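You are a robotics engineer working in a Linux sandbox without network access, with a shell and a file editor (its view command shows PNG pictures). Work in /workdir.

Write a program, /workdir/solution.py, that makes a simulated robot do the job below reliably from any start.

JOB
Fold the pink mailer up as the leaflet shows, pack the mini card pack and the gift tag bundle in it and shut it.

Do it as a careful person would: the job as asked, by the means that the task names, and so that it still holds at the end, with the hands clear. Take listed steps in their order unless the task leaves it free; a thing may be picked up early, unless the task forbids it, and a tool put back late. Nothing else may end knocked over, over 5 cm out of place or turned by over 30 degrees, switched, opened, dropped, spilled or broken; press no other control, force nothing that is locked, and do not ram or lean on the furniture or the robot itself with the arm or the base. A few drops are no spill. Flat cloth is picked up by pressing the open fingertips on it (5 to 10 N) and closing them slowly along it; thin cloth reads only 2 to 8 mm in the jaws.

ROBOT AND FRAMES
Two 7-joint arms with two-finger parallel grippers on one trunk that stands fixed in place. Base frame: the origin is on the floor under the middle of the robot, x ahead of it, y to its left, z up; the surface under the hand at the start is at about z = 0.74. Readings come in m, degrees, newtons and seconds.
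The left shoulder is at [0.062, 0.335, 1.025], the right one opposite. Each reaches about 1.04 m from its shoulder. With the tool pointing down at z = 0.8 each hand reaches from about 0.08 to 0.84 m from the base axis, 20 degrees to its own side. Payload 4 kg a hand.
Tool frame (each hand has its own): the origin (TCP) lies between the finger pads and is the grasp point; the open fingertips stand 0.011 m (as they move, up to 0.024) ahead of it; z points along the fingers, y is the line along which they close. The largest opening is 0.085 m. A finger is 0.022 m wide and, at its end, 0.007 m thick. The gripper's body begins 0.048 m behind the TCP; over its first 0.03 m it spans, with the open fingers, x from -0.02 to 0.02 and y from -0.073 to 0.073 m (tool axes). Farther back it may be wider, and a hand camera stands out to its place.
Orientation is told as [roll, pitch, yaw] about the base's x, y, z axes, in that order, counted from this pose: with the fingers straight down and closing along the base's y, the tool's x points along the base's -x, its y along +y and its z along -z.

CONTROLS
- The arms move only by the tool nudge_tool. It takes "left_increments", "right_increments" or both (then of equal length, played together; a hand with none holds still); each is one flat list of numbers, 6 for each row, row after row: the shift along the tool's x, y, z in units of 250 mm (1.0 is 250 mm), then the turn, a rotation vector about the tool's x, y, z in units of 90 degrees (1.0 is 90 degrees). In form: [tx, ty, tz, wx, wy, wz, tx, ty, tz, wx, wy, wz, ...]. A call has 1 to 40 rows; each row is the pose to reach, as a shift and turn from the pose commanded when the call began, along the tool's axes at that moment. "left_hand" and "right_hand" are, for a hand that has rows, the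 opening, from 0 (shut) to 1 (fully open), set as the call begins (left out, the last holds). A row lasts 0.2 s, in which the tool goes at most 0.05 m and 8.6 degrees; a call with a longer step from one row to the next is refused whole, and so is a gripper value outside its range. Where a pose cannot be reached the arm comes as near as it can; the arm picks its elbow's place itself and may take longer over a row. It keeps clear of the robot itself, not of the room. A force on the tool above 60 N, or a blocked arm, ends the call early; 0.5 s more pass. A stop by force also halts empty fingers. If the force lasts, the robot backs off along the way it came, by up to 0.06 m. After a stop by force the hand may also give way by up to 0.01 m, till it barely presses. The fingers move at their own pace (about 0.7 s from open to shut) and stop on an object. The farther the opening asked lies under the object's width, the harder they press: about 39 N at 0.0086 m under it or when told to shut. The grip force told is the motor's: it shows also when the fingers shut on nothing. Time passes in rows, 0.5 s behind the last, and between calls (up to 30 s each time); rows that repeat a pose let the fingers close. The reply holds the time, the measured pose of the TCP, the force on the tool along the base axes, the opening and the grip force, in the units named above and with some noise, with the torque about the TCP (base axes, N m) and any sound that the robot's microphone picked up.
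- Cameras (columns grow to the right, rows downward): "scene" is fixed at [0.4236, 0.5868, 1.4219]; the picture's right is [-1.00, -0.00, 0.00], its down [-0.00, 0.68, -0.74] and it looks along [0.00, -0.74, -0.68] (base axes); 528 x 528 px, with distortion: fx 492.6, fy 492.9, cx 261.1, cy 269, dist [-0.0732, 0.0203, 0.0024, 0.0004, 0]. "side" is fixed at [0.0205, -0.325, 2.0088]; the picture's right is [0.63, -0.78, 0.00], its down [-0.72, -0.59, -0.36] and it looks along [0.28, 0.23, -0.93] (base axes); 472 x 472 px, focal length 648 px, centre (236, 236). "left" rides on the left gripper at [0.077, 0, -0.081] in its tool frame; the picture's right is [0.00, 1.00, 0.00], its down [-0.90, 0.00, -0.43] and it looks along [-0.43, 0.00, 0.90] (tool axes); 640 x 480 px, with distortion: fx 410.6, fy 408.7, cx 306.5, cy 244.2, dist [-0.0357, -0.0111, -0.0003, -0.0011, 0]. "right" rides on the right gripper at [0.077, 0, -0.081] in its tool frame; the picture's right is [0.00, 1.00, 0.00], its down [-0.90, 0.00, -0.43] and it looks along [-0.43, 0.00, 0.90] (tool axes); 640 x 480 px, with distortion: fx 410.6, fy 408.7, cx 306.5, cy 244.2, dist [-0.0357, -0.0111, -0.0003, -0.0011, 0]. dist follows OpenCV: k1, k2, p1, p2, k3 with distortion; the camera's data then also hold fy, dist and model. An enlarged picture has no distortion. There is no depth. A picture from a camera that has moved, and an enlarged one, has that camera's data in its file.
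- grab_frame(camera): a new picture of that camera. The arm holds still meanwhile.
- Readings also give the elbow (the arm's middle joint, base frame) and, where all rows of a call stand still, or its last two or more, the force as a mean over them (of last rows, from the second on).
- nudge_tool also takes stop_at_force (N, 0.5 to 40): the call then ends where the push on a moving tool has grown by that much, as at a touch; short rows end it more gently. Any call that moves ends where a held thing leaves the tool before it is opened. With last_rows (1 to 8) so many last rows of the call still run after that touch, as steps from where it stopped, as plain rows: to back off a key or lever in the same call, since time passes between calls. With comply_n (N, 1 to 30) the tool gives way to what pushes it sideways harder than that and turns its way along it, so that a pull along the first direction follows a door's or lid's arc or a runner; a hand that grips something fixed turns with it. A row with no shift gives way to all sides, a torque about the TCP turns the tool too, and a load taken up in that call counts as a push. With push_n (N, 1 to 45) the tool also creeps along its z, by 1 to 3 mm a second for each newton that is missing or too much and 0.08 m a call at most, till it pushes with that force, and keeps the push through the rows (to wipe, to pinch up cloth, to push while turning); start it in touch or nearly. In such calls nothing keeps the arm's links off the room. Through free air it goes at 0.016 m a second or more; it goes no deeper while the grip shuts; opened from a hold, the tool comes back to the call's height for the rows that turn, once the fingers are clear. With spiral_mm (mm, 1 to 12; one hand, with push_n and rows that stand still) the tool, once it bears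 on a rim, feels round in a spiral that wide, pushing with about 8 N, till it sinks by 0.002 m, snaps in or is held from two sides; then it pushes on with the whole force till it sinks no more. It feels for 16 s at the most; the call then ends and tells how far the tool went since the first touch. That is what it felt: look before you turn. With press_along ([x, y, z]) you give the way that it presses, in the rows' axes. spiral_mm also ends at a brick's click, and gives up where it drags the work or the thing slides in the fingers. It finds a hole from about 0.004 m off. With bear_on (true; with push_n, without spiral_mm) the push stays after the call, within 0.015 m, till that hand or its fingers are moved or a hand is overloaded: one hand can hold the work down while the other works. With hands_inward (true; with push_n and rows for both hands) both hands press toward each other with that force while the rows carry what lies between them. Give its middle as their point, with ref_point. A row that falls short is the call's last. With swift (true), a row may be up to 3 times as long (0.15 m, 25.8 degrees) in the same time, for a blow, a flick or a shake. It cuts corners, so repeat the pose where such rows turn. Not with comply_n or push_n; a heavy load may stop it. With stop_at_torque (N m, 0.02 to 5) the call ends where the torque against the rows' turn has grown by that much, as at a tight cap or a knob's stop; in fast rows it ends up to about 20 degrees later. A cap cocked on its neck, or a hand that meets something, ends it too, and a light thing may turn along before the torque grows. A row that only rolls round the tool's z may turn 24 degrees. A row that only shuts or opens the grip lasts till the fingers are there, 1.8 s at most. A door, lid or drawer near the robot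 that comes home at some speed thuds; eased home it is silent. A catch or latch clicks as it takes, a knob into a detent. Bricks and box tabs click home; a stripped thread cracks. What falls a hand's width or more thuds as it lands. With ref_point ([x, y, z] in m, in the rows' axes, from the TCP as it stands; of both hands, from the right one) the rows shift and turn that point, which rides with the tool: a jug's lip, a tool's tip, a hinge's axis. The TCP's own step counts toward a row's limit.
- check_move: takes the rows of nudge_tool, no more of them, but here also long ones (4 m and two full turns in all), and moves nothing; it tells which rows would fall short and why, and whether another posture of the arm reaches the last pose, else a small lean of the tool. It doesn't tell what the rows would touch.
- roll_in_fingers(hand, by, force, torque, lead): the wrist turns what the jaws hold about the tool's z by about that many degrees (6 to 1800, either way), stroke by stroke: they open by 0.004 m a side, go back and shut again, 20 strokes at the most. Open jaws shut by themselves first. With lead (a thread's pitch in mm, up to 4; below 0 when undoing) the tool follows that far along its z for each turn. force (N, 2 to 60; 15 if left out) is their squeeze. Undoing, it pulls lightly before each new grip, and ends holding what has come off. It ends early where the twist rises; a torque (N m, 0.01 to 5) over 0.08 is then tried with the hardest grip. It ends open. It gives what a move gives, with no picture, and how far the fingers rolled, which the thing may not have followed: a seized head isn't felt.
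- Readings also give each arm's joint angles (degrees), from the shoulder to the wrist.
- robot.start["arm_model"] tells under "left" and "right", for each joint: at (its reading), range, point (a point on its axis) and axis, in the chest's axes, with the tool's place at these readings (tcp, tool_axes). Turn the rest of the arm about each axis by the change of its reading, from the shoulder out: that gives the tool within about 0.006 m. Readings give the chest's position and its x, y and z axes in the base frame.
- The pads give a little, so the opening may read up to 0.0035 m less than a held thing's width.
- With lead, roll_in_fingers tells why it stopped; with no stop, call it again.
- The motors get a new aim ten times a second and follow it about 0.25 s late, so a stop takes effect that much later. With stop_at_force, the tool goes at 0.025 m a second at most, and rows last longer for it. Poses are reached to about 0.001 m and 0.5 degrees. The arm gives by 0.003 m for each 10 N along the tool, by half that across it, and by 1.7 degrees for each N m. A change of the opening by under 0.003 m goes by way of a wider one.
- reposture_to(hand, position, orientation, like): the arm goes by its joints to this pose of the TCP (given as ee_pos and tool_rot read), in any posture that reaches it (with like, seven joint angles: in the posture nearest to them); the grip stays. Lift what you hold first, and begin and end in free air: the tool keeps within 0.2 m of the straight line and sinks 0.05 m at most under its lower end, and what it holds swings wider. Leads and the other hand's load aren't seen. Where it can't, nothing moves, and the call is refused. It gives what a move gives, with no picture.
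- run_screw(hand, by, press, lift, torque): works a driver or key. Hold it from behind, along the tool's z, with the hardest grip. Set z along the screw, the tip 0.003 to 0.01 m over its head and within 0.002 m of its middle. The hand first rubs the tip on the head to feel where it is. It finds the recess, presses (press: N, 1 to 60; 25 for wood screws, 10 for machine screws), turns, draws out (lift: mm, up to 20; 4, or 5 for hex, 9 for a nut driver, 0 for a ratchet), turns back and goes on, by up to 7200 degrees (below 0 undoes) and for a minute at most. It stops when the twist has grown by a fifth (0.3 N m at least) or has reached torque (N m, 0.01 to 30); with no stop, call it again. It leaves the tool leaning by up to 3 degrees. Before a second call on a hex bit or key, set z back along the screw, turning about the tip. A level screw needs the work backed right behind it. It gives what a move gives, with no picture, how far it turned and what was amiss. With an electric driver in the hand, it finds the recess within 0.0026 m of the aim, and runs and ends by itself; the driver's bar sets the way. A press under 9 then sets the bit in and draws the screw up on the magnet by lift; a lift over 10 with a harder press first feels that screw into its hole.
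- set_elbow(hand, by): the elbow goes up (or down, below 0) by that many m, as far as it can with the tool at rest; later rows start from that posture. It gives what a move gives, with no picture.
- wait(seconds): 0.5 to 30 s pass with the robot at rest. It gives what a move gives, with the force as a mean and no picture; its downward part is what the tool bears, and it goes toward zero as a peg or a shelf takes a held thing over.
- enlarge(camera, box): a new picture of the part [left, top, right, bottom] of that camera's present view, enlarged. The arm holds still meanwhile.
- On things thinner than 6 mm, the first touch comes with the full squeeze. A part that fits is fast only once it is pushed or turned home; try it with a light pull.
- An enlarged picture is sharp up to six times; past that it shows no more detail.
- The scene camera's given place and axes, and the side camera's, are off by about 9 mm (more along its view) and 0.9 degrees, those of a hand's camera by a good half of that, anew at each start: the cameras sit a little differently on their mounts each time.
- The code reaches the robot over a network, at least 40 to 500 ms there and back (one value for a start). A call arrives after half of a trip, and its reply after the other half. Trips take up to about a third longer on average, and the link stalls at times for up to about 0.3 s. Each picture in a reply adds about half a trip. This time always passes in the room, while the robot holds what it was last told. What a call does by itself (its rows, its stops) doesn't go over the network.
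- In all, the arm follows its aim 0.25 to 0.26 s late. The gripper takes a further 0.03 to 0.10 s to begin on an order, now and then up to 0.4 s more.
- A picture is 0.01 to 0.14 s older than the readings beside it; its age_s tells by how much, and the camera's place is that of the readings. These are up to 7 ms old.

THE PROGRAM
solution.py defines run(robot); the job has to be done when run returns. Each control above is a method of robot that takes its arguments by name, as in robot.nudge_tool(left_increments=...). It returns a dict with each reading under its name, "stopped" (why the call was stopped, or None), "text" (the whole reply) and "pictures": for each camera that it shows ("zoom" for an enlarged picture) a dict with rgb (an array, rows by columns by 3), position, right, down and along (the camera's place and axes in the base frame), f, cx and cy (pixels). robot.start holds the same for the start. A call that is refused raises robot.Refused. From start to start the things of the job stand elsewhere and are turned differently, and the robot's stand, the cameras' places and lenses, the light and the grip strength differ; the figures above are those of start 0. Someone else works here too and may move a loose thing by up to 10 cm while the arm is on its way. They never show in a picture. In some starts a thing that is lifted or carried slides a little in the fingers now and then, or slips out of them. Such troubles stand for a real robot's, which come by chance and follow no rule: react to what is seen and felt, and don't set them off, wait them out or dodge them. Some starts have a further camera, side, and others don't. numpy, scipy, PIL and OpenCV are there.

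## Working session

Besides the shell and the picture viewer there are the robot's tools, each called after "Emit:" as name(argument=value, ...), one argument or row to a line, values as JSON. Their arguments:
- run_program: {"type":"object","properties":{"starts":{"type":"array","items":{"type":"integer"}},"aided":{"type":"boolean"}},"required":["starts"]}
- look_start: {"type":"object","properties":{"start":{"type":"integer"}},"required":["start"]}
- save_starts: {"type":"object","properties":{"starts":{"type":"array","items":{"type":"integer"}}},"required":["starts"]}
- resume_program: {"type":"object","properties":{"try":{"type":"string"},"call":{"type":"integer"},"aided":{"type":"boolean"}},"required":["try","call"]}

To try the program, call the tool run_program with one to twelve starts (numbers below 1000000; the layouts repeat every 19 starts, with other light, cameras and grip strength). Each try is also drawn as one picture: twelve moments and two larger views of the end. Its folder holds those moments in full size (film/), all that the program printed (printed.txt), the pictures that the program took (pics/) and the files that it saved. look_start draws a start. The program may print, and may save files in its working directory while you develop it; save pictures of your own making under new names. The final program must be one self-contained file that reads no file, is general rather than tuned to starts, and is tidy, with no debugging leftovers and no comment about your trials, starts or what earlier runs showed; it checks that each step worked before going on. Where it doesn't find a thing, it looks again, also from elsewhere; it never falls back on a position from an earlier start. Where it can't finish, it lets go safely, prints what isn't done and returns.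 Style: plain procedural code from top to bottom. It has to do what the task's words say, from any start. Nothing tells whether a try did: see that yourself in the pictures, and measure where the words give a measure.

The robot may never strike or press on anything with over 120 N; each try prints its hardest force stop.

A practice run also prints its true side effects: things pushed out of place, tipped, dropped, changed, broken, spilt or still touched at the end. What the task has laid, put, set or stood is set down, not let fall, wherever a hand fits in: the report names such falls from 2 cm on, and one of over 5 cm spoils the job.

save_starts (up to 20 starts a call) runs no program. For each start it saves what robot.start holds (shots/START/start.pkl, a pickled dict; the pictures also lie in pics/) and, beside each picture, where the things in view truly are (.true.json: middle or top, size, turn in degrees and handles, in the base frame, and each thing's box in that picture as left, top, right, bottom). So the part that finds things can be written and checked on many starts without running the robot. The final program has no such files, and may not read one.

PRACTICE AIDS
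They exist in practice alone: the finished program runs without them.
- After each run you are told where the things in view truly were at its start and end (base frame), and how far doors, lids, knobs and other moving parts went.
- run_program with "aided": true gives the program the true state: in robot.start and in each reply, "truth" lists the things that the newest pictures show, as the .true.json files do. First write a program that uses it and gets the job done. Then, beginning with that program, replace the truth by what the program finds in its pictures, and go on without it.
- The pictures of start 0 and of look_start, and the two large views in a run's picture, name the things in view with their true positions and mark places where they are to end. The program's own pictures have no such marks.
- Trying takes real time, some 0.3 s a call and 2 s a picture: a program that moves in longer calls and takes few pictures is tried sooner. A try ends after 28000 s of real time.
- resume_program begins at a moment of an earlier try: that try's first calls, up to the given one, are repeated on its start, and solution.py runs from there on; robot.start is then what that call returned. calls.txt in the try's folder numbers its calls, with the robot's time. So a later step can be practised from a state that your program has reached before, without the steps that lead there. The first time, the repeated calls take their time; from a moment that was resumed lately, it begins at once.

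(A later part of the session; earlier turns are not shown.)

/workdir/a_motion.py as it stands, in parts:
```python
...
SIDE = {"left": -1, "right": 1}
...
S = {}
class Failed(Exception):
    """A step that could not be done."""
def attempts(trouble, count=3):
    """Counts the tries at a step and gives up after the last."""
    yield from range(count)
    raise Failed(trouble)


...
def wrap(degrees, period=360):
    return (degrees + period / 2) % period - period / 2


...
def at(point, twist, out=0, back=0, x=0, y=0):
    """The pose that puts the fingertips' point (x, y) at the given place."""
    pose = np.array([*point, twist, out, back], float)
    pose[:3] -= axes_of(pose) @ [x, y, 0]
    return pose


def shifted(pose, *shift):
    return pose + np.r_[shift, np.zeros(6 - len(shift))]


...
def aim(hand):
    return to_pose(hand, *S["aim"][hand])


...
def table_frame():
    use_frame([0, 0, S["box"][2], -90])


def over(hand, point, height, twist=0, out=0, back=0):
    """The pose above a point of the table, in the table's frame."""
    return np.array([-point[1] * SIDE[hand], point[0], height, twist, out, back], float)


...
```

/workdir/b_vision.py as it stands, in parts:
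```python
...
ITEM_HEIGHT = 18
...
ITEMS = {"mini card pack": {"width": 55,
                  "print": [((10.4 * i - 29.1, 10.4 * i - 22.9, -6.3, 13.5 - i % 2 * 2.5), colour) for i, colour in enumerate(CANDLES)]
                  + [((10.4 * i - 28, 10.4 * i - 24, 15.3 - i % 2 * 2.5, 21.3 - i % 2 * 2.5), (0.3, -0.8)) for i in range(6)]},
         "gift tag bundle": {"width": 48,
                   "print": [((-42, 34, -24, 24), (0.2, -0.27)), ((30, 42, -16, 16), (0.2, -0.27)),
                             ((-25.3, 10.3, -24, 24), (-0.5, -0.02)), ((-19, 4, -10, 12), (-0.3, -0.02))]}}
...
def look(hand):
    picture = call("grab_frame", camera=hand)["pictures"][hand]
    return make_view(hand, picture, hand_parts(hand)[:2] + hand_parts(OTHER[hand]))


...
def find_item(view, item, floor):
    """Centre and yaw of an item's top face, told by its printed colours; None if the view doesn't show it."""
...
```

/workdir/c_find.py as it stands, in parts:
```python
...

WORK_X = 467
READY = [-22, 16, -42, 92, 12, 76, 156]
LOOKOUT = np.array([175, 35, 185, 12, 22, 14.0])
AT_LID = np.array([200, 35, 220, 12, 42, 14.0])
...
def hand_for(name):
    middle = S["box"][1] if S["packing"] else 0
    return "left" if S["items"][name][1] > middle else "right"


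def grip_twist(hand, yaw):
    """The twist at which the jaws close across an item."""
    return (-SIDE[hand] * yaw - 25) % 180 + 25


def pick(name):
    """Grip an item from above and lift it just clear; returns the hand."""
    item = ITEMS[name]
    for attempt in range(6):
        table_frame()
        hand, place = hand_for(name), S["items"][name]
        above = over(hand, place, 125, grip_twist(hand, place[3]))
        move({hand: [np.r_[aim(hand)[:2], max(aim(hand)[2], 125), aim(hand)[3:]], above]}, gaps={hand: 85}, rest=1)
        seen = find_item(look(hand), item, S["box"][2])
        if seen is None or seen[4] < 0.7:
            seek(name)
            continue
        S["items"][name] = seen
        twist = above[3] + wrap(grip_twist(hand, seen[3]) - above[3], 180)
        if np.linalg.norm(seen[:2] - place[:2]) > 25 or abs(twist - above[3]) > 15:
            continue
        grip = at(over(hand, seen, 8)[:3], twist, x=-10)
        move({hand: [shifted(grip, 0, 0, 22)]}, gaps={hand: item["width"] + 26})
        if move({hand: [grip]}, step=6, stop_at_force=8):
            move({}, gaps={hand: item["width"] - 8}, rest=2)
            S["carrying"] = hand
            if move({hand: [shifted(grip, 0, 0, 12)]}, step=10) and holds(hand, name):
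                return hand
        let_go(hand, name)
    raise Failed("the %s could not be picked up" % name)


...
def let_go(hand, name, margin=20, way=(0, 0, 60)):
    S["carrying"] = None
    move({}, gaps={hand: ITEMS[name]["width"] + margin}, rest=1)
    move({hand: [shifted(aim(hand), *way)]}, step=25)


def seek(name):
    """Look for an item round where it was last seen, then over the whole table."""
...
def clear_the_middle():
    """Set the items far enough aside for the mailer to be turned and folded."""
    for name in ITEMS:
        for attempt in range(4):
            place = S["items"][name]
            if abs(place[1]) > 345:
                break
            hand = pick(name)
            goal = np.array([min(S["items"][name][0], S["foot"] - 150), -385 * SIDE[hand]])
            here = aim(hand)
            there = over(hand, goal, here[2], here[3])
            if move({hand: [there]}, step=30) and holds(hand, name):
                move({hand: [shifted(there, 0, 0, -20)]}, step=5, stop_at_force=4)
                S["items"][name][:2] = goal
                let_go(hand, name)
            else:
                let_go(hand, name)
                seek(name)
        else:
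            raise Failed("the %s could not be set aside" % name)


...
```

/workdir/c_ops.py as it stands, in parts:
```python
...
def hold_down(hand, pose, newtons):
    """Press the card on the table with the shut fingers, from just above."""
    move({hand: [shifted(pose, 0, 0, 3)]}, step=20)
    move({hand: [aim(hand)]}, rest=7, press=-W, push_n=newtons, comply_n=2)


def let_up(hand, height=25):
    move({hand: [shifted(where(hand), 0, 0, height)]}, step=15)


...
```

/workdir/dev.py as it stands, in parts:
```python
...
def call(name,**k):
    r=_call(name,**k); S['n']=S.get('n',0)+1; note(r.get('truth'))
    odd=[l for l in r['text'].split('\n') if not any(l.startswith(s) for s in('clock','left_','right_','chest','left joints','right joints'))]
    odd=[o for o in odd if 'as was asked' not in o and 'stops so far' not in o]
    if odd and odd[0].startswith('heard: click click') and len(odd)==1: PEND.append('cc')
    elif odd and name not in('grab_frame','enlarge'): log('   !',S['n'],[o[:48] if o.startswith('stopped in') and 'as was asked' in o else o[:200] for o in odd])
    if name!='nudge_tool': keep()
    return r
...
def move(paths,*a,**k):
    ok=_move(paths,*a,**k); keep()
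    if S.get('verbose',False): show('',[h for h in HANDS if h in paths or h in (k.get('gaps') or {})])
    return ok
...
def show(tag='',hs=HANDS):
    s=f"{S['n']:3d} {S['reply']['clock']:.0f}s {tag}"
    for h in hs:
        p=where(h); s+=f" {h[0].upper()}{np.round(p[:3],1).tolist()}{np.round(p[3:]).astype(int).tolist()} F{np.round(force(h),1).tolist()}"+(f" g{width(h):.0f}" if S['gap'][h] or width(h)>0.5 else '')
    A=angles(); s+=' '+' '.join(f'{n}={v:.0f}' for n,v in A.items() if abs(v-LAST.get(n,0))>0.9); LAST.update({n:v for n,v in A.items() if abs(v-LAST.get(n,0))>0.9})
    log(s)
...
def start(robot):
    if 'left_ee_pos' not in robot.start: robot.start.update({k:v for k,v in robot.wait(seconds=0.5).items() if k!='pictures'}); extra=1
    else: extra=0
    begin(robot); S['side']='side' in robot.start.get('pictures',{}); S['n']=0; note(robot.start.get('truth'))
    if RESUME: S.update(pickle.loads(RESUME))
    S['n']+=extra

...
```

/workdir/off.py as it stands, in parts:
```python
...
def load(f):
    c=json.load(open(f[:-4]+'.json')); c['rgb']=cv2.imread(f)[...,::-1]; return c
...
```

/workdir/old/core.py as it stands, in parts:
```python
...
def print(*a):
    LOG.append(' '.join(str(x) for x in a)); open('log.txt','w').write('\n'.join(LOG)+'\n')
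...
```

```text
truly, parts that move: pink mailer left inner wall turns from 90 (shut) to 0 (open) degrees: 0 at the start, 0 to 109.3 on the way, 87.4 at the end; pink mailer left wall top turns from 90 (shut) to 0 (open) degrees: 0 at the start, -0.8 to 93.2 on the way, 91.9 at the end; pink mailer right lid wing turns from 90 (shut) to 0 (open) degrees: 0 at the start, 0 to 166.7 on the way, 95.7 at the end; pink mailer left outer wall turns from 90 (shut) to 0 (open) degrees: -0 at the start, -0.1 to 90.5 on the way, 89.5 at the end; pink mailer left back ear turns from 90 (shut) to 0 (open) degrees: 0 at the start, -30.4 to 171.3 on the way, 89.5 at the end; pink mailer right back ear turns from 90 (shut) to 0 (open) degrees: 0 at the start, -30.4 to 172 on the way, 89.5 at the end; pink mailer left front ear turns from 90 (shut) to 0 (open) degrees: -0 at the start, -55.3 to 171 on the way, 89.4 at the end; pink mailer tuck flap turns from 90 (shut) to 0 (open) degrees: -0 at the start, -0 to 108.6 on the way, 88.3 at the end
The mailer is folded, packed and shut.

start 321: the program ran to its end; ended at 690 s after 346 calls; force stops 0; side effects: none; picture: runs/093_start321/film.png
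truly, at the start (base frame, m): pink mailer middle [0.441, 0.1, 0.741], turned -145.0 degrees; mini card pack middle [0.451, 0.424, 0.749], turned -107.0 degrees; pink mailer inside top [0.443, 0.096, 0.743], turned -145.0 degrees; gift tag bundle middle [0.373, -0.347, 0.749], turned -68.0 degrees; pink mailer tuck flap middle [0.58, -0.1, 0.741], turned to -0.0 degrees (shut 90.0, open 0.0); pink mailer right lid wing middle [0.455, -0.093, 0.741], turned to 0.0 degrees (shut 90.0, open 0.0); pink mailer lid middle [0.535, -0.036, 0.741], turned to -0.0 degrees (shut 90.0, open 0.0); pink mailer right back ear middle [0.399, -0.03, 0.741], turned to 0.0 degrees (shut 90.0, open 0.0); pink mailer back wall middle [0.489, 0.031, 0.741], turned to -0.0 degrees (shut 90.0, open 0.0); pink mailer left lid wing middle [0.616, 0.02, 0.741], turned to 0.0 degrees (shut 90.0, open 0.0); pink mailer left front ear middle [0.483, 0.229, 0.741], turned to -0.0 degrees (shut 90.0, open 0.0); pink mailer left back ear middle [0.577, 0.094, 0.741], turned to 0.0 degrees (shut 90.0, open 0.0); pink mailer left inner wall middle [0.591, 0.204, 0.741], turned to 0.0 degrees (shut 90.0, open 0.0); pink mailer right outer wall middle [0.344, 0.032, 0.741], turned to -0.0 degrees (shut 90.0, open 0.0); pink mailer left wall top middle [0.565, 0.186, 0.741], turned to 0.0 degrees (shut 90.0, open 0.0); pink mailer right wall top middle [0.317, 0.013, 0.741], turned to 0.0 degrees (shut 90.0, open 0.0)
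truly, at the end (base frame, m): pink mailer middle [0.466, -0.002, 0.741], turned -88.0 degrees; mini card pack middle [0.467, 0.033, 0.752], turned -176.0 degrees; pink mailer inside top [0.47, -0.002, 0.743], turned -88.0 degrees; gift tag bundle middle [0.472, -0.04, 0.752], turned 3.0 degrees; pink mailer left wall top middle [0.463, 0.083, 0.8], turned to 92.5 degrees (shut 90.0, open 0.0); pink mailer right wall top middle [0.47, -0.087, 0.8], turned to 93.0 degrees (shut 90.0, open 0.0); pink mailer right front ear middle [0.438, -0.088, 0.771], turned to 89.4 degrees (shut 90.0, open 0.0); pink mailer left outer wall middle [0.463, 0.087, 0.771], turned to 89.5 degrees (shut 90.0, open 0.0); pink mailer right outer wall middle [0.47, -0.09, 0.771], turned to 89.5 degrees (shut 90.0, open 0.0); pink mailer left front ear middle [0.431, 0.082, 0.771], turned to 89.4 degrees (shut 90.0, open 0.0); pink mailer left lid wing middle [0.464, 0.074, 0.777], turned to 92.7 degrees (shut 90.0, open 0.0); pink mailer right lid wing middle [0.47, -0.078, 0.777], turned to 91.8 degrees (shut 90.0, open 0.0); pink mailer left inner wall middle [0.463, 0.08, 0.771], turned to 86.9 degrees (shut 90.0, open 0.0); pink mailer right inner wall middle [0.47, -0.083, 0.771], turned to 86.3 degrees (shut 90.0, open 0.0); pink mailer left back ear middle [0.492, 0.085, 0.769], turned to 89.5 degrees (shut 90.0, open 0.0); pink mailer right back ear middle [0.5, -0.086, 0.769], turned to 89.5 degrees (shut 90.0, open 0.0)
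truly, parts that move: pink mailer tuck flap turns from 90 (shut) to 0 (open) degrees: -0 at the start, -0 to 105.4 on the way, 88.3 at the end; pink mailer right lid wing turns from 90 (shut) to 0 (open) degrees: 0 at the start, 0 to 160.3 on the way, 91.8 at the end; pink mailer lid turns from 90 (shut) to 0 (open) degrees: -0 at the start, -6.2 to 91.3 on the way, 91.2 at the end; pink mailer right back ear turns from 90 (shut) to 0 (open) degrees: 0 at the start, -37.6 to 172 on the way, 89.5 at the end; pink mailer back wall turns from 90 (shut) to 0 (open) degrees: -0 at the start, -0.2 to 150.7 on the way, 91.3 at the end; pink mailer left lid wing turns from 90 (shut) to 0 (open) degrees: 0 at the start, -0.1 to 161.4 on the way, 92.7 at the end; pink mailer left front ear turns from 90 (shut) to 0 (open) degrees: -0 at the start, -49.1 to 172 on the way, 89.4 at the end; pink mailer left back ear turns from 90 (shut) to 0 (open) degrees: 0 at the start, -47.3 to 171.7 on the way, 89.5 at the end
The mailer is folded, packed and shut.
```

```bash
cd /workdir; cmp solution.py old/final_v3.py && echo same; cat runs/093_start318/calls.txt | awk '{printf "%s:%s:%s ", $1,$2,substr($4,1,5)}'; echo; ls runs/093_start318/pics | grep png | tr '\n' ' '; for s in 329 330 312 313 314 315 316 317 319 320 321; do echo -n "$s:$(grep -c wait runs/093_start$s/calls.txt) "; done
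```

```text
same
1:1.4:repos 2:3.0:repos 3:4.4:nudge 4:4.5:grab_ 5:4.7:grab_ 6:6.2:nudge 7:6.3:grab_ 8:6.5:grab_ 9:14.2:nudge 10:14.2:grab_ 11:15.8:nudge 12:17.3:nudge 13:19.0:nudge 14:20.1:nudge 15:21.6:nudge 16:23.2:nudge 17:24.3:nudge 18:25.5:nudge 19:31.5:nudge 20:31.6:grab_ 21:33.0:nudge 22:34.5:nudge 23:35.7:nudge 24:36.7:nudge 25:37.7:nudge 26:38.9:nudge 27:40.1:nudge 28:40.2:grab_ 29:46.4:nudge 30:46.5:grab_ 31:52.0:nudge 32:52.1:grab_ 33:55.3:nudge 34:57.9:nudge 35:59.4:nudge 36:60.6:nudge 37:61.8:nudge 38:61.9:grab_ 39:63.1:nudge 40:64.1:nudge 41:65.2:nudge 42:66.4:nudge 43:67.6:nudge 44:67.7:grab_ 45:69.4:nudge 46:70.5:nudge 47:71.5:nudge 48:72.8:nudge 49:74.0:nudge 50:74.1:grab_ 51:75.4:nudge 52:76.4:nudge 53:77.4:nudge 54:78.6:nudge 55:79.9:nudge 56:81.5:nudge 57:86.0:repos 58:98.7:repos 
000_left.png 000_right.png 000_scene.png 000_side.png 004_left.png 005_right.png 008_left.png 009_right.png 012_left.png 025_right.png 034_right.png 037_right.png 040_right.png 047_right.png 054_right.png 061_right.png 329:4 330:4 312:4 313:4 314:4 315:4 316:4 317:4 319:4 320:4 321:4 
```

View /workdir/runs/093_start318/film.png

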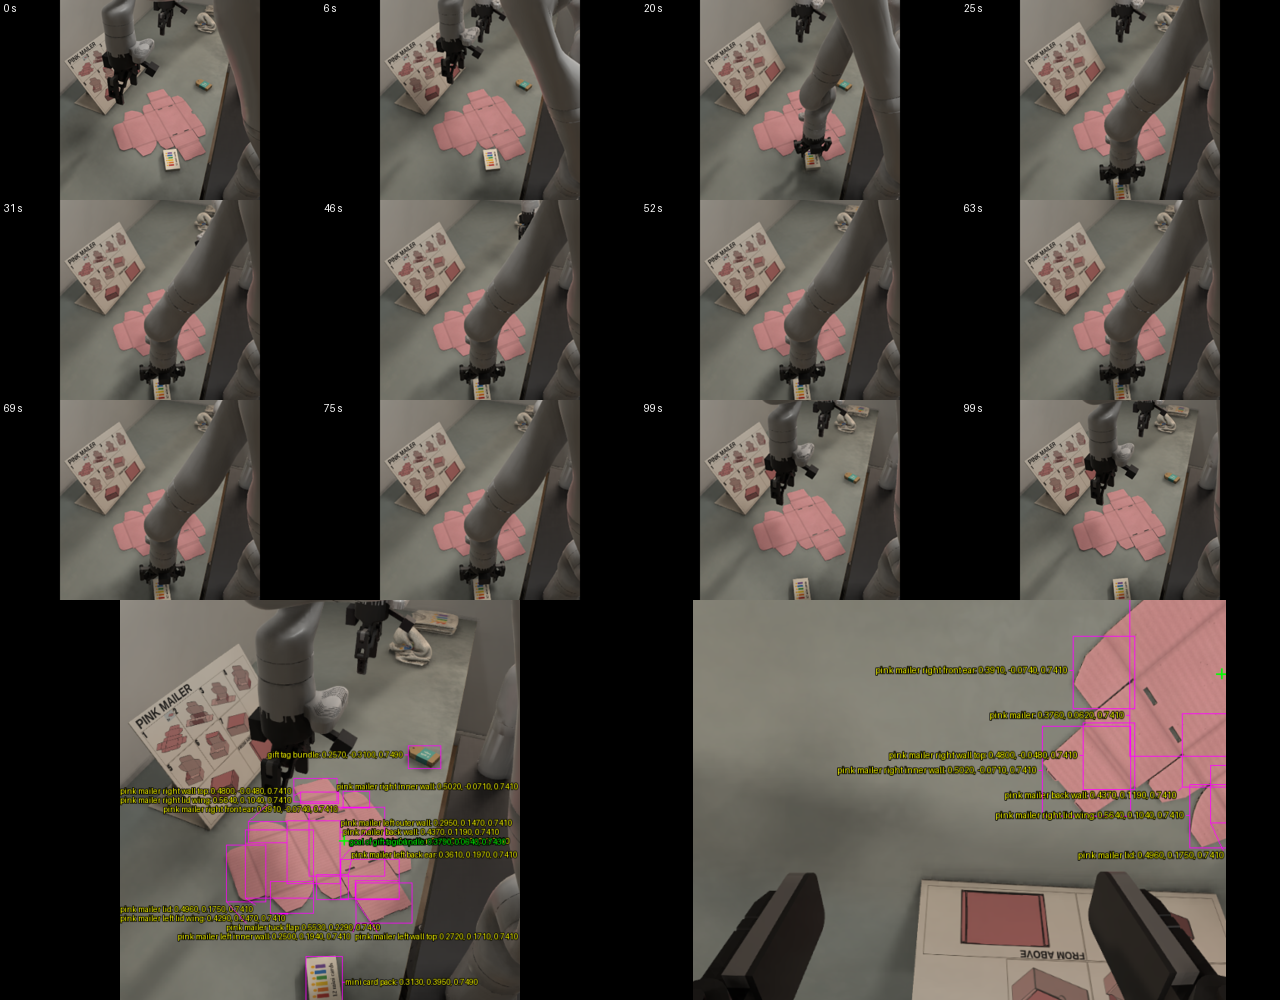

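```bash
cd /workdir && python3 -c "
import pickle,numpy as np
pickle.dump(dict(n=32),open('rs.pkl','wb'))" && cat > e.py <<'EOF'
def run(robot):
    start(robot); hand='right'; name='gift tag bundle'; item=ITEMS[name]; S['verbose']=True
    S['box']=np.array([376,62,740,-47.]); table_frame(); show(); log(qs())
    seen=find_item(look(hand),item,740); log(seen.round(1))
    for twist in (aim(hand)[3],):
        grip = at(over(hand, seen, 8)[:3], twist+wrap(grip_twist(hand,seen[3])-twist,180), x=-10); log(grip.round())
        move({hand: [shifted(grip, 0, 0, 22)]}, gaps={hand: item["width"] + 26}); log(qs())
        move({hand: [grip]}, step=6, stop_at_force=8); log(qs())
    log('DONE')
EOF
./mkr
```

```text
(no output)
```

Emit:
resume_program(
  try="093_start318",
  call=31,
)

```text
start 318: the program ran to its end; ended at 58 s after 3 calls; force stops 0; side effects: none; picture: runs/094_start318/film.png
truly, at the start (base frame, m): pink mailer middle [0.376, 0.062, 0.741], turned -47.0 degrees; mini card pack middle [0.318, 0.267, 0.749], turned -64.0 degrees; pink mailer inside top [0.379, 0.064, 0.743], turned -47.0 degrees; gift tag bundle middle [0.291, -0.229, 0.749], turned -22.0 degrees; pink mailer left lid wing middle [0.429, 0.247, 0.741], turned to 0.0 degrees (shut 90.0, open 0.0); pink mailer right inner wall middle [0.502, -0.071, 0.741], turned to 0.0 degrees (shut 90.0, open 0.0); pink mailer tuck flap middle [0.553, 0.229, 0.741], turned to -0.0 degrees (shut 90.0, open 0.0); pink mailer lid middle [0.496, 0.175, 0.741], turned to -0.0 degrees (shut 90.0, open 0.0); pink mailer right wall top middle [0.48, -0.048, 0.741], turned to 0.0 degrees (shut 90.0, open 0.0); pink mailer left back ear middle [0.361, 0.197, 0.741], turned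 to 0.0 degrees (shut 90.0, open 0.0); pink mailer right front ear middle [0.391, -0.074, 0.741], turned to -0.0 degrees (shut 90.0, open 0.0); pink mailer right outer wall middle [0.457, -0.024, 0.741], turned to -0.0 degrees (shut 90.0, open 0.0); pink mailer back wall middle [0.437, 0.119, 0.741], turned to -0.0 degrees (shut 90.0, open 0.0); mailer leaflet middle [0.763, -0.067, 0.873], turned -94.0 degrees; pink mailer right lid wing middle [0.564, 0.104, 0.741], turned to 0.0 degrees (shut 90.0, open 0.0); pink mailer right back ear middle [0.51, 0.039, 0.741], turned to 0.0 degrees (shut 90.0, open 0.0)
truly, at the end (base frame, m): pink mailer middle [0.376, 0.062, 0.741], turned -47.0 degrees; mini card pack middle [0.313, 0.395, 0.749], turned -64.0 degrees; pink mailer inside top [0.379, 0.064, 0.743], turned -47.0 degrees; gift tag bundle middle [0.257, -0.31, 0.749], turned -21.0 degrees; pink mailer left lid wing middle [0.429, 0.247, 0.741], turned to 0.0 degrees (shut 90.0, open 0.0); pink mailer left back ear middle [0.361, 0.197, 0.741], turned to 0.0 degrees (shut 90.0, open 0.0); pink mailer left inner wall middle [0.25, 0.194, 0.741], turned to 0.0 degrees (shut 90.0, open 0.0); pink mailer left wall top middle [0.272, 0.171, 0.741], turned to 0.0 degrees (shut 90.0, open 0.0); pink mailer left outer wall middle [0.295, 0.147, 0.741], turned to -0.0 degrees (shut 90.0, open 0.0); pink mailer right front ear middle [0.391, -0.074, 0.741], turned to -0.0 degrees (shut 90.0, open 0.0); pink mailer lid middle [0.496, 0.175, 0.741], turned to -0.0 degrees (shut 90.0, open 0.0); pink mailer tuck flap middle [0.553, 0.229, 0.741], turned to -0.0 degrees (shut 90.0, open 0.0); pink mailer back wall middle [0.437, 0.119, 0.741], turned to -0.0 degrees (shut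 90.0, open 0.0); pink mailer left front ear middle [0.242, 0.084, 0.741], turned to -0.0 degrees (shut 90.0, open 0.0); pink mailer front wall middle [0.316, 0.004, 0.741], turned to 0.0 degrees (shut 90.0, open 0.0); pink mailer right inner wall middle [0.502, -0.071, 0.741], turned to 0.0 degrees (shut 90.0, open 0.0)
truly, parts that move: pink mailer left lid wing turns from 90 (shut) to 0 (open) degrees: 0 at the start, 0 to 0 on the way, 0 at the end; pink mailer right inner wall turns from 90 (shut) to 0 (open) degrees: 0 at the start, 0 to 0 on the way, 0 at the end; pink mailer tuck flap turns from 90 (shut) to 0 (open) degrees: -0 at the start, -0 to -0 on the way, -0 at the end; pink mailer lid turns from 90 (shut) to 0 (open) degrees: -0 at the start, -0 to -0 on the way, -0 at the end; pink mailer right wall top turns from 90 (shut) to 0 (open) degrees: 0 at the start, 0 to 0 on the way, 0 at the end; pink mailer left back ear turns from 90 (shut) to 0 (open) degrees: 0 at the start, 0 to 0 on the way, 0 at the end; pink mailer right front ear turns from 90 (shut) to 0 (open) degrees: -0 at the start, -0 to -0 on the way, -0 at the end; pink mailer right outer wall turns from 90 (shut) to 0 (open) degrees: -0 at the start, -0 to -0 on the way, -0 at the end
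```

```bash
cd /workdir && cat runs/094*/log.txt | tr '|' '\n'; ./mkfinal; python3 -c "
import pickle
s=pickle.load(open('shots/0/start.pkl','rb'))
print([j['range'] for j in s['arm_model']['right']['joints']] if 'joints' in s['arm_model']['right'] else s['arm_model']['right'])" | cut -c1-600
```

```text
 32 52s L[384.6 317.5 66.9][116 0 0] F[-0.7 0.9 0.3] g75 R[305.0 250.7 125.5][202 0 0] F[0.2 -0.8 0.6] g85 
 l[-29 21 -21 137 19 24 56] r[11 2 4 144 0 35 -28] 
 [ 257.5 -312.8 758.  -21.   0.8] 
 [316. 267.  8. 201.  0.  0.] 
  ! 34 ['right hand out of reach approached as far as the arm can: row 2 (row 2: joint 4 at its end (1 is at the shoulder); short by 0.027 m and 0.0 degrees)'] 
 34 55s R[308.4 257.7 86.9][201 0 0] F[0.5 1.2 -0.2] g74 
 l[-29 21 -21 137 19 24 56] r[-40 18 -55 145 32 28 -64] 
  ! 35 ['right hand out of reach approached as far as the arm can: row 3 (row 3: joint 4 at its end (1 is at the shoulder); short by 0.007 m and 0.0 degrees)'] 
 35 58s R[308.9 261.0 76.9][201 0 1] F[-0.6 0.4 0.2] g74 
 l[-29 21 -21 137 19 24 56] r[-50 45 -86 145 62 53 -105] 
 DONE
1388 solution.py
{'at': [-43.96, 36.55, -85.43, 89.86, 36.47, 87.35, 137.71], 'range': [[-175.0, 175.0], [-126.0, 126.0], [-175.0, 175.0], [2.0, 145.0], [-175.0, 175.0], [-117.0, 117.0], [-175.0, 175.0]], 'point': [[0.06, -0.33, -0.1284], [0.0563, -0.3339, 0.0], [0.142, -0.4254, 0.169], [0.2289, -0.5085, 0.3418], [0.3796, -0.3645, 0.3361], [0.4578, -0.2932, 0.3313], [0.4578, -0.293, 0.1638]], 'axis': [[0.0, 0.0, 1.0], [0.6942, 0.7198, 0.0], [-0.4286, 0.4134, -0.8034], [-0.5211, 0.6133, 0.5936], [-0.7391, -0.6721, 0.0455], [-0.6728, 0.7398, -0.0003], [-0.0008, -0.0003, 1.0]], 'slides': [False, False, False, Fal
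```

```bash
cd /workdir && python3 - <<'EOF'
s=open('/workdir/c_find.py').read()
def rep(old,new):
    global s
    assert s.count(old)==1,old
    s=s.replace(old,new)
rep('''WORK_X = 467
''','''WORK_X = 467
SHOULDER = np.array([335, 62.0])
''')
rep('''def pick(name):
''','''def elbow_room(pose):
    """A pose of the table's frame, with the wrist leaning away where it would be too near the shoulder."""
    away = pose[:2] - SHOULDER
    distance = np.linalg.norm(away)
    return np.r_[pose[:4], away / distance * max(0, 275 - distance) / 5.5]


def draw_ahead(hand, name):
    """Press on an item that lies too near the shoulder to be gripped, and draw it away."""
    place = S["items"][name]
    top = over(hand, place, ITEM_HEIGHT, aim(hand)[3])
    move({hand: [elbow_room(shifted(top, 0, 0, 30))]}, gaps={hand: 0})
    hold_down(hand, elbow_room(top), 8)
    move({hand: [np.r_[top[0], 370, aim(hand)[2], top[3:]]]}, step=10, press=-W, push_n=8)
    let_up(hand, 40)
    place[0] = 360


def pick(name):
''')
rep('''    for attempt in range(6):
        table_frame()
        hand, place = hand_for(name), S["items"][name]
        above = over(hand, place, 125, grip_twist(hand, place[3]))
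''','''    for attempt in attempts("the %s could not be picked up" % name, 9):
        table_frame()
        hand, place = hand_for(name), S["items"][name]
        above = elbow_room(over(hand, place, 125, grip_twist(hand, place[3])))
''')
rep('''twist, x=-10)
        move({hand: [shifted(grip, 0, 0, 22)]}''','''twist, x=-10)
        if np.linalg.norm(grip[:2] - SHOULDER) < 250:
            draw_ahead(hand, name)
            continue
        move({hand: [shifted(grip, 0, 0, 22)]}''')
rep('''        let_go(hand, name)
    raise Failed("the %s could not be picked up" % name)
''','''        let_go(hand, name)
''')
rep('''goal = np.array([min(S["items"][name][0], S["foot"] - 150), -385 * SIDE[hand]])''','''goal = np.array([np.clip(S["items"][name][0], 345, S["foot"] - 150), -385 * SIDE[hand]])''')
open('/workdir/c_find.py','w').write(s)
EOF
cat > e.py <<'EOF'
def tr(name): call('grab_frame',camera='scene'); log('TRUE',T[name]['centre'] if name in T else None,T[name]['yaw'] if name in T else None,qs())
def run(robot):
    start(robot); hand='right'; name='gift tag bundle'; item=ITEMS[name]; S['verbose']=True
    S['box']=np.array([376,62,740,-47.]); S['foot']=660; table_frame()
    S['items']={'mini card pack':np.array([313,395,758,-64,.9]),name:np.array([257.5,-312.8,758,-21,.8])}
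    clear_the_middle(); tr(name); S['verbose']=False
    # provoke: drag the item in much nearer
    seek(name); p=S['items'][name]; top=over(hand,p,18,aim(hand)[3])
    move({hand:[shifted(top,0,0,30)]},gaps={hand:0}); hold_down(hand,top,8)
    move({hand:[elbow_room(np.r_[340,y,aim(hand)[2],top[3:]]) for y in (300,260,205)]},step=10,press=-W,push_n=8); let_up(hand,60); tr(name)
    seek(name); S['verbose']=True
    pick(name); tr(name)
    log(*PEND,'DONE')
EOF
./mkr
```

```text
(no output)
```

Emit:
resume_program(
  try="093_start318",
  call=31,
  aided=true,
)

```text
start 318: the program ran to its end; ended at 119 s after 46 calls; force stops 0; side effects: order tags is still touched; picture: runs/095_start318/film.png
truly, at the start (base frame, m): pink mailer middle [0.376, 0.062, 0.741], turned -47.0 degrees; mini card pack middle [0.318, 0.267, 0.749], turned -64.0 degrees; pink mailer inside top [0.379, 0.064, 0.743], turned -47.0 degrees; gift tag bundle middle [0.291, -0.229, 0.749], turned -22.0 degrees; pink mailer left lid wing middle [0.429, 0.247, 0.741], turned to 0.0 degrees (shut 90.0, open 0.0); pink mailer right inner wall middle [0.502, -0.071, 0.741], turned to 0.0 degrees (shut 90.0, open 0.0); pink mailer tuck flap middle [0.553, 0.229, 0.741], turned to -0.0 degrees (shut 90.0, open 0.0); pink mailer lid middle [0.496, 0.175, 0.741], turned to -0.0 degrees (shut 90.0, open 0.0); pink mailer right wall top middle [0.48, -0.048, 0.741], turned to 0.0 degrees (shut 90.0, open 0.0); pink mailer left back ear middle [0.361, 0.197, 0.741], turned to 0.0 degrees (shut 90.0, open 0.0); pink mailer right front ear middle [0.391, -0.074, 0.741], turned to -0.0 degrees (shut 90.0, open 0.0); pink mailer right outer wall middle [0.457,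 -0.024, 0.741], turned to -0.0 degrees (shut 90.0, open 0.0); pink mailer back wall middle [0.437, 0.119, 0.741], turned to -0.0 degrees (shut 90.0, open 0.0); mailer leaflet middle [0.763, -0.067, 0.873], turned -94.0 degrees; pink mailer right lid wing middle [0.564, 0.104, 0.741], turned to 0.0 degrees (shut 90.0, open 0.0); pink mailer right back ear middle [0.51, 0.039, 0.741], turned to 0.0 degrees (shut 90.0, open 0.0)
truly, at the end (base frame, m): pink mailer middle [0.376, 0.062, 0.741], turned -47.0 degrees; mini card pack middle [0.313, 0.395, 0.749], turned -64.0 degrees; pink mailer inside top [0.379, 0.064, 0.743], turned -47.0 degrees; gift tag bundle middle [0.311, -0.349, 0.762], turned -21.0 degrees; pink mailer left lid wing middle [0.429, 0.247, 0.741], turned to 0.0 degrees (shut 90.0, open 0.0); pink mailer left back ear middle [0.361, 0.197, 0.741], turned to 0.0 degrees (shut 90.0, open 0.0); pink mailer left inner wall middle [0.25, 0.194, 0.741], turned to 0.0 degrees (shut 90.0, open 0.0); pink mailer left wall top middle [0.272, 0.171, 0.741], turned to 0.0 degrees (shut 90.0, open 0.0); pink mailer left outer wall middle [0.295, 0.147, 0.741], turned to -0.0 degrees (shut 90.0, open 0.0); pink mailer lid middle [0.496, 0.175, 0.741], turned to -0.0 degrees (shut 90.0, open 0.0); pink mailer right front ear middle [0.391, -0.074, 0.741], turned to -0.0 degrees (shut 90.0, open 0.0); pink mailer tuck flap middle [0.553, 0.229, 0.741], turned to -0.0 degrees (shut 90.0, open 0.0); pink mailer back wall middle [0.437, 0.119, 0.741], turned to -0.0 degrees (shut 90.0, open 0.0); pink mailer left front ear middle [0.242, 0.084, 0.741], turned to -0.0 degrees (shut 90.0, open 0.0); pink mailer right inner wall middle [0.502, -0.071, 0.741], turned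 to 0.0 degrees (shut 90.0, open 0.0); pink mailer right wall top middle [0.48, -0.048, 0.741], turned to 0.0 degrees (shut 90.0, open 0.0)
truly, parts that move: pink mailer left lid wing turns from 90 (shut) to 0 (open) degrees: 0 at the start, 0 to 0 on the way, 0 at the end; pink mailer right inner wall turns from 90 (shut) to 0 (open) degrees: 0 at the start, 0 to 0 on the way, 0 at the end; pink mailer tuck flap turns from 90 (shut) to 0 (open) degrees: -0 at the start, -0 to -0 on the way, -0 at the end; pink mailer lid turns from 90 (shut) to 0 (open) degrees: -0 at the start, -0 to -0 on the way, -0 at the end; pink mailer right wall top turns from 90 (shut) to 0 (open) degrees: 0 at the start, 0 to 0 on the way, 0 at the end; pink mailer left back ear turns from 90 (shut) to 0 (open) degrees: 0 at the start, 0 to 0 on the way, 0 at the end; pink mailer right front ear turns from 90 (shut) to 0 (open) degrees: -0 at the start, -0 to -0 on the way, -0 at the end; pink mailer right outer wall turns from 90 (shut) to 0 (open) degrees: -0 at the start, -0 to -0 on the way, -0 at the end
```

```bash
cd /workdir && cat runs/095*/log.txt | tr '|' '\n' | cut -c1-170; cp old/final_v3.py solution.py
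```

```text
 33 53s R[312.1 258.4 125.5][201 -2 14] F[-0.1 0.4 -1.0] g85 
 35 55s R[311.5 257.9 48.4][201 -2 14] F[-0.2 -0.5 0.7] 
 36 56s R[311.4 257.9 21.0][201 -2 14] F[0.1 -0.8 -0.6] 
 37 58s R[311.1 258.5 20.1][201 -2 14] F[0.7 -1.1 6.8] 
 38 61s R[311.2 370.6 17.3][201 0 0] F[-1.6 0.2 4.7] 
 39 62s R[311.2 370.0 57.4][201 0 0] F[-0.8 -0.3 0.3] 
 40 64s R[312.0 360.7 125.4][201 0 0] F[0.6 -0.0 -0.2] g85 
 42 65s R[315.0 313.7 125.6][200 0 4] F[-0.4 -0.3 -0.1] g85 
 44 67s R[319.5 324.8 29.8][200 0 0] F[0.2 0.1 0.4] g74 
 45 68s R[319.4 325.0 7.6][200 0 0] F[0.3 0.2 -0.6] g74 
 46 70s R[319.0 325.3 8.0][200 0 0] F[-0.8 -0.1 -0.9] g48 
 47 71s R[318.8 325.0 20.2][200 0 0] F[-0.4 -0.4 0.0] g48 
 pick@47 w48.0 [319 325 20 200] 
 48 72s R[384.8 345.4 19.7][200 0 0] F[0.0 0.4 0.2] g48 
 49 74s R[384.5 344.8 5.6][200 0 0] F[0.8 0.6 0.6] g48 
 50 75s R[384.8 345.0 6.1][200 0 0] F[0.3 -0.0 -0.2] g68 
 51 76s R[384.3 344.1 64.6][200 0 0] F[1.1 -0.5 -0.6] g68 
 TRUE [0.335 -0.381 0.749] -20.0 l[-29 21 -21 137 19 24 56] r[-10 22 2 133 -2 25 -7] 
 seek@54 [[313 395 -64] [330 -376 -20]] 
 TRUE [0.252 -0.346 0.749] -22.0 l[-29 21 -21 137 19 24 56] r[-17 23 -18 134 8 48 143] 
 seek@62 [[313 395 -64] [244 -340 -22]] 
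 63 101s R[340.6 243.4 124.3][202 1 17] F[0.4 0.2 -0.3] g85 
 65 102s R[347.7 252.1 47.9][202 1 15] F[0.1 -0.0 -0.2] 
 66 104s R[348.0 252.7 20.4][202 1 15] F[-0.0 -0.6 0.9] 
 67 106s R[348.2 253.0 20.3][202 1 15] F[0.7 -0.2 6.6] 
 68 109s R[348.8 370.4 15.4][201 0 0] F[-0.5 -0.2 -0.4] 
 69 110s R[349.1 370.2 56.1][201 0 0] F[-0.1 0.0 -0.4] 
 70 111s R[349.9 358.9 125.5][202 0 0] F[0.4 0.2 0.9] g85 
 72 113s R[349.9 308.2 126.2][200 0 5] F[-0.2 -0.5 0.8] g85 
 74 115s R[352.8 319.9 29.8][200 0 0] F[1.1 0.6 0.3] g75 
 75 116s R[352.8 319.8 8.1][200 0 0] F[0.0 0.1 -0.2] g75 
 76 118s R[352.5 320.1 8.4][200 0 0] F[0.4 0.2 0.9] g48 
 77 119s R[352.7 320.0 20.7][200 0 0] F[-0.1 -1.3 -0.7] g48 
 pick@77 w47.9 [353 320 21 200] 
 TRUE [0.311 -0.349 0.762] -21.0 l[-29 21 -21 137 19 24 56] r[-4 27 1 140 -3 13 -11] 
 DONE
```

```bash
cd /workdir && python3 - <<'EOF'
s=open('/workdir/c_find.py').read()
a=s.index('def draw_ahead'); b=s.index('def pick(')
s=s[:a]+'''def draw_ahead(hand, name):
    """Press on an item that lies too near the shoulder to be gripped and draw it ahead; it follows only in part."""
    place = S["items"][name]
    top = shifted(over(hand, place, ITEM_HEIGHT, aim(hand)[3]), 0, -10)
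    move({hand: [elbow_room(shifted(top, 0, 0, 30))]}, gaps={hand: 0})
    hold_down(hand, elbow_room(top), 8)
    move({hand: [elbow_room(shifted(aim(hand), 0, 100))]}, step=10, press=-W, push_n=8)
    let_up(hand, 40)
    place[0] += 50


'''+s[b:]
open('/workdir/c_find.py','w').write(s)
EOF
cat > e.py <<'EOF'
def tr(name): call('grab_frame',camera='scene'); log('TRUE',T[name]['centre'] if name in T else None,T[name]['yaw'] if name in T else None,qs())
def run(robot):
    start(robot); hand='right'; name='gift tag bundle'; item=ITEMS[name]
    S['box']=np.array([376,62,740,-47.]); S['foot']=660; table_frame()
    S['items']={'mini card pack':np.array([313,395,758,-64,.9]),name:np.array([257.5,-312.8,758,-21,.8])}
    top=over(hand,S['items'][name],18,aim(hand)[3])
    move({hand:[elbow_room(shifted(top,0,10,30))]},gaps={hand:0}); hold_down(hand,elbow_room(shifted(top,0,10)),8)
    move({hand:[elbow_room(shifted(aim(hand),0,-85))]},step=10,press=-W,push_n=8); let_up(hand,60); tr(name)
    seek(name); S['verbose']=True
    clear_the_middle(); tr(name)
    log(*PEND,'DONE')
EOF
./mkr
```

```text
(no output)
```

Emit:
resume_program(
  try="093_start318",
  call=31,
  aided=true,
)

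```text
start 318: the program ran to its end; ended at 103 s after 33 calls; force stops 0; side effects: none; picture: runs/096_start318/film.png
truly, at the start (base frame, m): pink mailer middle [0.376, 0.062, 0.741], turned -47.0 degrees; mini card pack middle [0.318, 0.267, 0.749], turned -64.0 degrees; pink mailer inside top [0.379, 0.064, 0.743], turned -47.0 degrees; gift tag bundle middle [0.291, -0.229, 0.749], turned -22.0 degrees; pink mailer left lid wing middle [0.429, 0.247, 0.741], turned to 0.0 degrees (shut 90.0, open 0.0); pink mailer right inner wall middle [0.502, -0.071, 0.741], turned to 0.0 degrees (shut 90.0, open 0.0); pink mailer tuck flap middle [0.553, 0.229, 0.741], turned to -0.0 degrees (shut 90.0, open 0.0); pink mailer lid middle [0.496, 0.175, 0.741], turned to -0.0 degrees (shut 90.0, open 0.0); pink mailer right wall top middle [0.48, -0.048, 0.741], turned to 0.0 degrees (shut 90.0, open 0.0); pink mailer left back ear middle [0.361, 0.197, 0.741], turned to 0.0 degrees (shut 90.0, open 0.0); pink mailer right front ear middle [0.391, -0.074, 0.741], turned to -0.0 degrees (shut 90.0, open 0.0); pink mailer right outer wall middle [0.457, -0.024, 0.741], turned to -0.0 degrees (shut 90.0, open 0.0); pink mailer back wall middle [0.437, 0.119, 0.741], turned to -0.0 degrees (shut 90.0, open 0.0); mailer leaflet middle [0.763, -0.067, 0.873], turned -94.0 degrees; pink mailer right lid wing middle [0.564, 0.104, 0.741], turned to 0.0 degrees (shut 90.0, open 0.0); pink mailer right back ear middle [0.51, 0.039, 0.741], turned to 0.0 degrees (shut 90.0, open 0.0)
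truly, at the end (base frame, m): pink mailer middle [0.376, 0.062, 0.741], turned -47.0 degrees; mini card pack middle [0.313, 0.395, 0.749], turned -64.0 degrees; pink mailer inside top [0.379, 0.064, 0.743], turned -47.0 degrees; gift tag bundle middle [0.335, -0.38, 0.749], turned -23.0 degrees; pink mailer left lid wing middle [0.429, 0.247, 0.741], turned to 0.0 degrees (shut 90.0, open 0.0); pink mailer left back ear middle [0.361, 0.197, 0.741], turned to 0.0 degrees (shut 90.0, open 0.0); pink mailer left inner wall middle [0.25, 0.194, 0.741], turned to 0.0 degrees (shut 90.0, open 0.0); pink mailer left wall top middle [0.272, 0.171, 0.741], turned to 0.0 degrees (shut 90.0, open 0.0); pink mailer left outer wall middle [0.295, 0.147, 0.741], turned to -0.0 degrees (shut 90.0, open 0.0); pink mailer lid middle [0.496, 0.175, 0.741], turned to -0.0 degrees (shut 90.0, open 0.0); pink mailer tuck flap middle [0.553, 0.229, 0.741], turned to -0.0 degrees (shut 90.0, open 0.0); pink mailer back wall middle [0.437, 0.119, 0.741], turned to -0.0 degrees (shut 90.0, open 0.0); pink mailer left front ear middle [0.242, 0.084, 0.741], turned to -0.0 degrees (shut 90.0, open 0.0); pink mailer right front ear middle [0.391, -0.074, 0.741], turned to -0.0 degrees (shut 90.0, open 0.0); pink mailer right inner wall middle [0.502, -0.071, 0.741], turned to 0.0 degrees (shut 90.0, open 0.0); pink mailer right wall top middle [0.48, -0.048, 0.741], turned to 0.0 degrees (shut 90.0, open 0.0)
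truly, parts that move: pink mailer left lid wing turns from 90 (shut) to 0 (open) degrees: 0 at the start, 0 to 0 on the way, 0 at the end; pink mailer right inner wall turns from 90 (shut) to 0 (open) degrees: 0 at the start, 0 to 0 on the way, 0 at the end; pink mailer tuck flap turns from 90 (shut) to 0 (open) degrees: -0 at the start, -0 to -0 on the way, -0 at the end; pink mailer lid turns from 90 (shut) to 0 (open) degrees: -0 at the start, -0 to -0 on the way, -0 at the end; pink mailer right wall top turns from 90 (shut) to 0 (open) degrees: 0 at the start, 0 to 0 on the way, 0 at the end; pink mailer left back ear turns from 90 (shut) to 0 (open) degrees: 0 at the start, 0 to 0 on the way, 0 at the end; pink mailer right front ear turns from 90 (shut) to 0 (open) degrees: -0 at the start, -0 to -0 on the way, -0 at the end; pink mailer right outer wall turns from 90 (shut) to 0 (open) degrees: -0 at the start, -0 to -0 on the way, -0 at the end
```

```bash
cd /workdir && cat runs/096*/log.txt | tr '|' '\n' | cut -c1-170; ./mkfinal; cp solution.py old/final_v4.py; mkdir -p old/v6; cp [a-d]_*.py old/v6; python3 -m py_compile solution.py; diff old/final_v3.py solution.py
```

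```text
TRUE [0.199 -0.31 0.749] -21.0 l[-29 21 -21 137 19 24 56] r[14 23 6 136 -2 48 -28] 
 seek@40 [[313 395 -64] [193 -305 -21]] 
 41 72s R[304.5 192.5 123.9][201 -6 25] F[0.1 -0.6 0.5] g85 
 43 74s R[312.6 191.0 47.7][201 -4 26] F[-0.4 -0.2 0.0] 
 44 75s R[312.9 191.9 22.5][201 -4 26] F[0.4 0.9 7.7] 
 45 77s R[312.9 191.9 22.5][201 -4 26] F[1.5 1.7 8.8] 
 46 80s R[313.4 292.9 18.9][201 -1 8] F[0.4 -0.2 1.8] 
 47 81s R[312.9 291.8 59.1][201 -1 8] F[0.1 -0.1 0.0] 
 48 82s R[311.4 249.9 124.5][200 -2 15] F[0.3 -0.3 -0.4] g85 
 50 84s R[311.5 259.0 47.7][200 -2 14] F[-0.7 0.2 -0.8] 
 51 85s R[311.4 259.2 20.6][200 -2 14] F[-0.5 0.4 0.0] 
 52 87s R[311.2 259.9 20.1][200 -2 14] F[0.7 -0.3 6.7] 
 53 90s R[311.5 359.7 17.5][200 0 0] F[1.3 -0.3 1.7] 
 54 91s R[311.4 359.8 57.9][200 0 0] F[0.2 0.3 -0.4] 
 55 92s R[312.3 320.8 124.9][202 0 3] F[0.2 0.7 0.5] g85 
 57 94s R[315.1 353.9 29.7][203 0 0] F[0.1 -0.5 0.0] g74 
 58 95s R[314.9 354.2 7.9][203 0 0] F[0.1 0.2 0.5] g74 
 59 97s R[314.7 355.1 7.5][203 0 0] F[-0.4 0.3 0.4] g48 
 60 98s R[314.7 354.7 20.1][203 0 0] F[0.1 0.5 -1.4] g48 
 pick@60 w48.2 [315 355 20 203] 
 61 99s R[384.4 345.2 19.5][203 0 0] F[0.0 0.3 -0.6] g48 
 62 101s R[384.8 345.3 9.3][203 0 0] F[0.3 -0.3 -1.1] g48 
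 63 102s R[384.9 345.5 9.6][203 0 0] F[-1.0 -1.6 -0.3] g68 
 64 103s R[384.5 345.6 70.2][203 0 0] F[-0.2 -0.5 0.4] g68 
 TRUE [0.335 -0.38 0.749] -23.0 l[-29 21 -21 137 19 24 56] r[-2 21 12 133 -10 27 -1] 
 DONE
1409 solution.py
510a511
> SHOULDER = np.array([335, 62.0])
612a614,631
> def elbow_room(pose):
>     """A pose of the table's frame, with the wrist leaning away where it would be too near the shoulder."""
>     away = pose[:2] - SHOULDER
>     distance = np.linalg.norm(away)
>     return np.r_[pose[:4], away / distance * max(0, 275 - distance) / 5.5]
> 
> 
> def draw_ahead(hand, name):
>     """Press on an item that lies too near the shoulder to be gripped and draw it ahead; it follows only in part."""
>     place = S["items"][name]
>     top = shifted(over(hand, place, ITEM_HEIGHT, aim(hand)[3]), 0, -10)
>     move({hand: [elbow_room(shifted(top, 0, 0, 30))]}, gaps={hand: 0})
>     hold_down(hand, elbow_room(top), 8)
>     move({hand: [elbow_room(shifted(aim(hand), 0, 100))]}, step=10, press=-W, push_n=8)
>     let_up(hand, 40)
>     place[0] += 50
> 
> 
616c635
<     for attempt in range(6):
---
>     for attempt in attempts("the %s could not be picked up" % name, 9):
619c638
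<         above = over(hand, place, 125, grip_twist(hand, place[3]))
---
>         above = elbow_room(over(hand, place, 125, grip_twist(hand, place[3])))
629a649,651
>         if np.linalg.norm(grip[:2] - SHOULDER) < 250:
>             draw_ahead(hand, name)
>             continue
637d658
<     raise Failed("the %s could not be picked up" % name)
673c694
<             goal = np.array([min(S["items"][name][0], S["foot"] - 150), -385 * SIDE[hand]])
---
>             goal = np.array([np.clip(S["items"][name][0], 345, S["foot"] - 150), -385 * SIDE[hand]])
```

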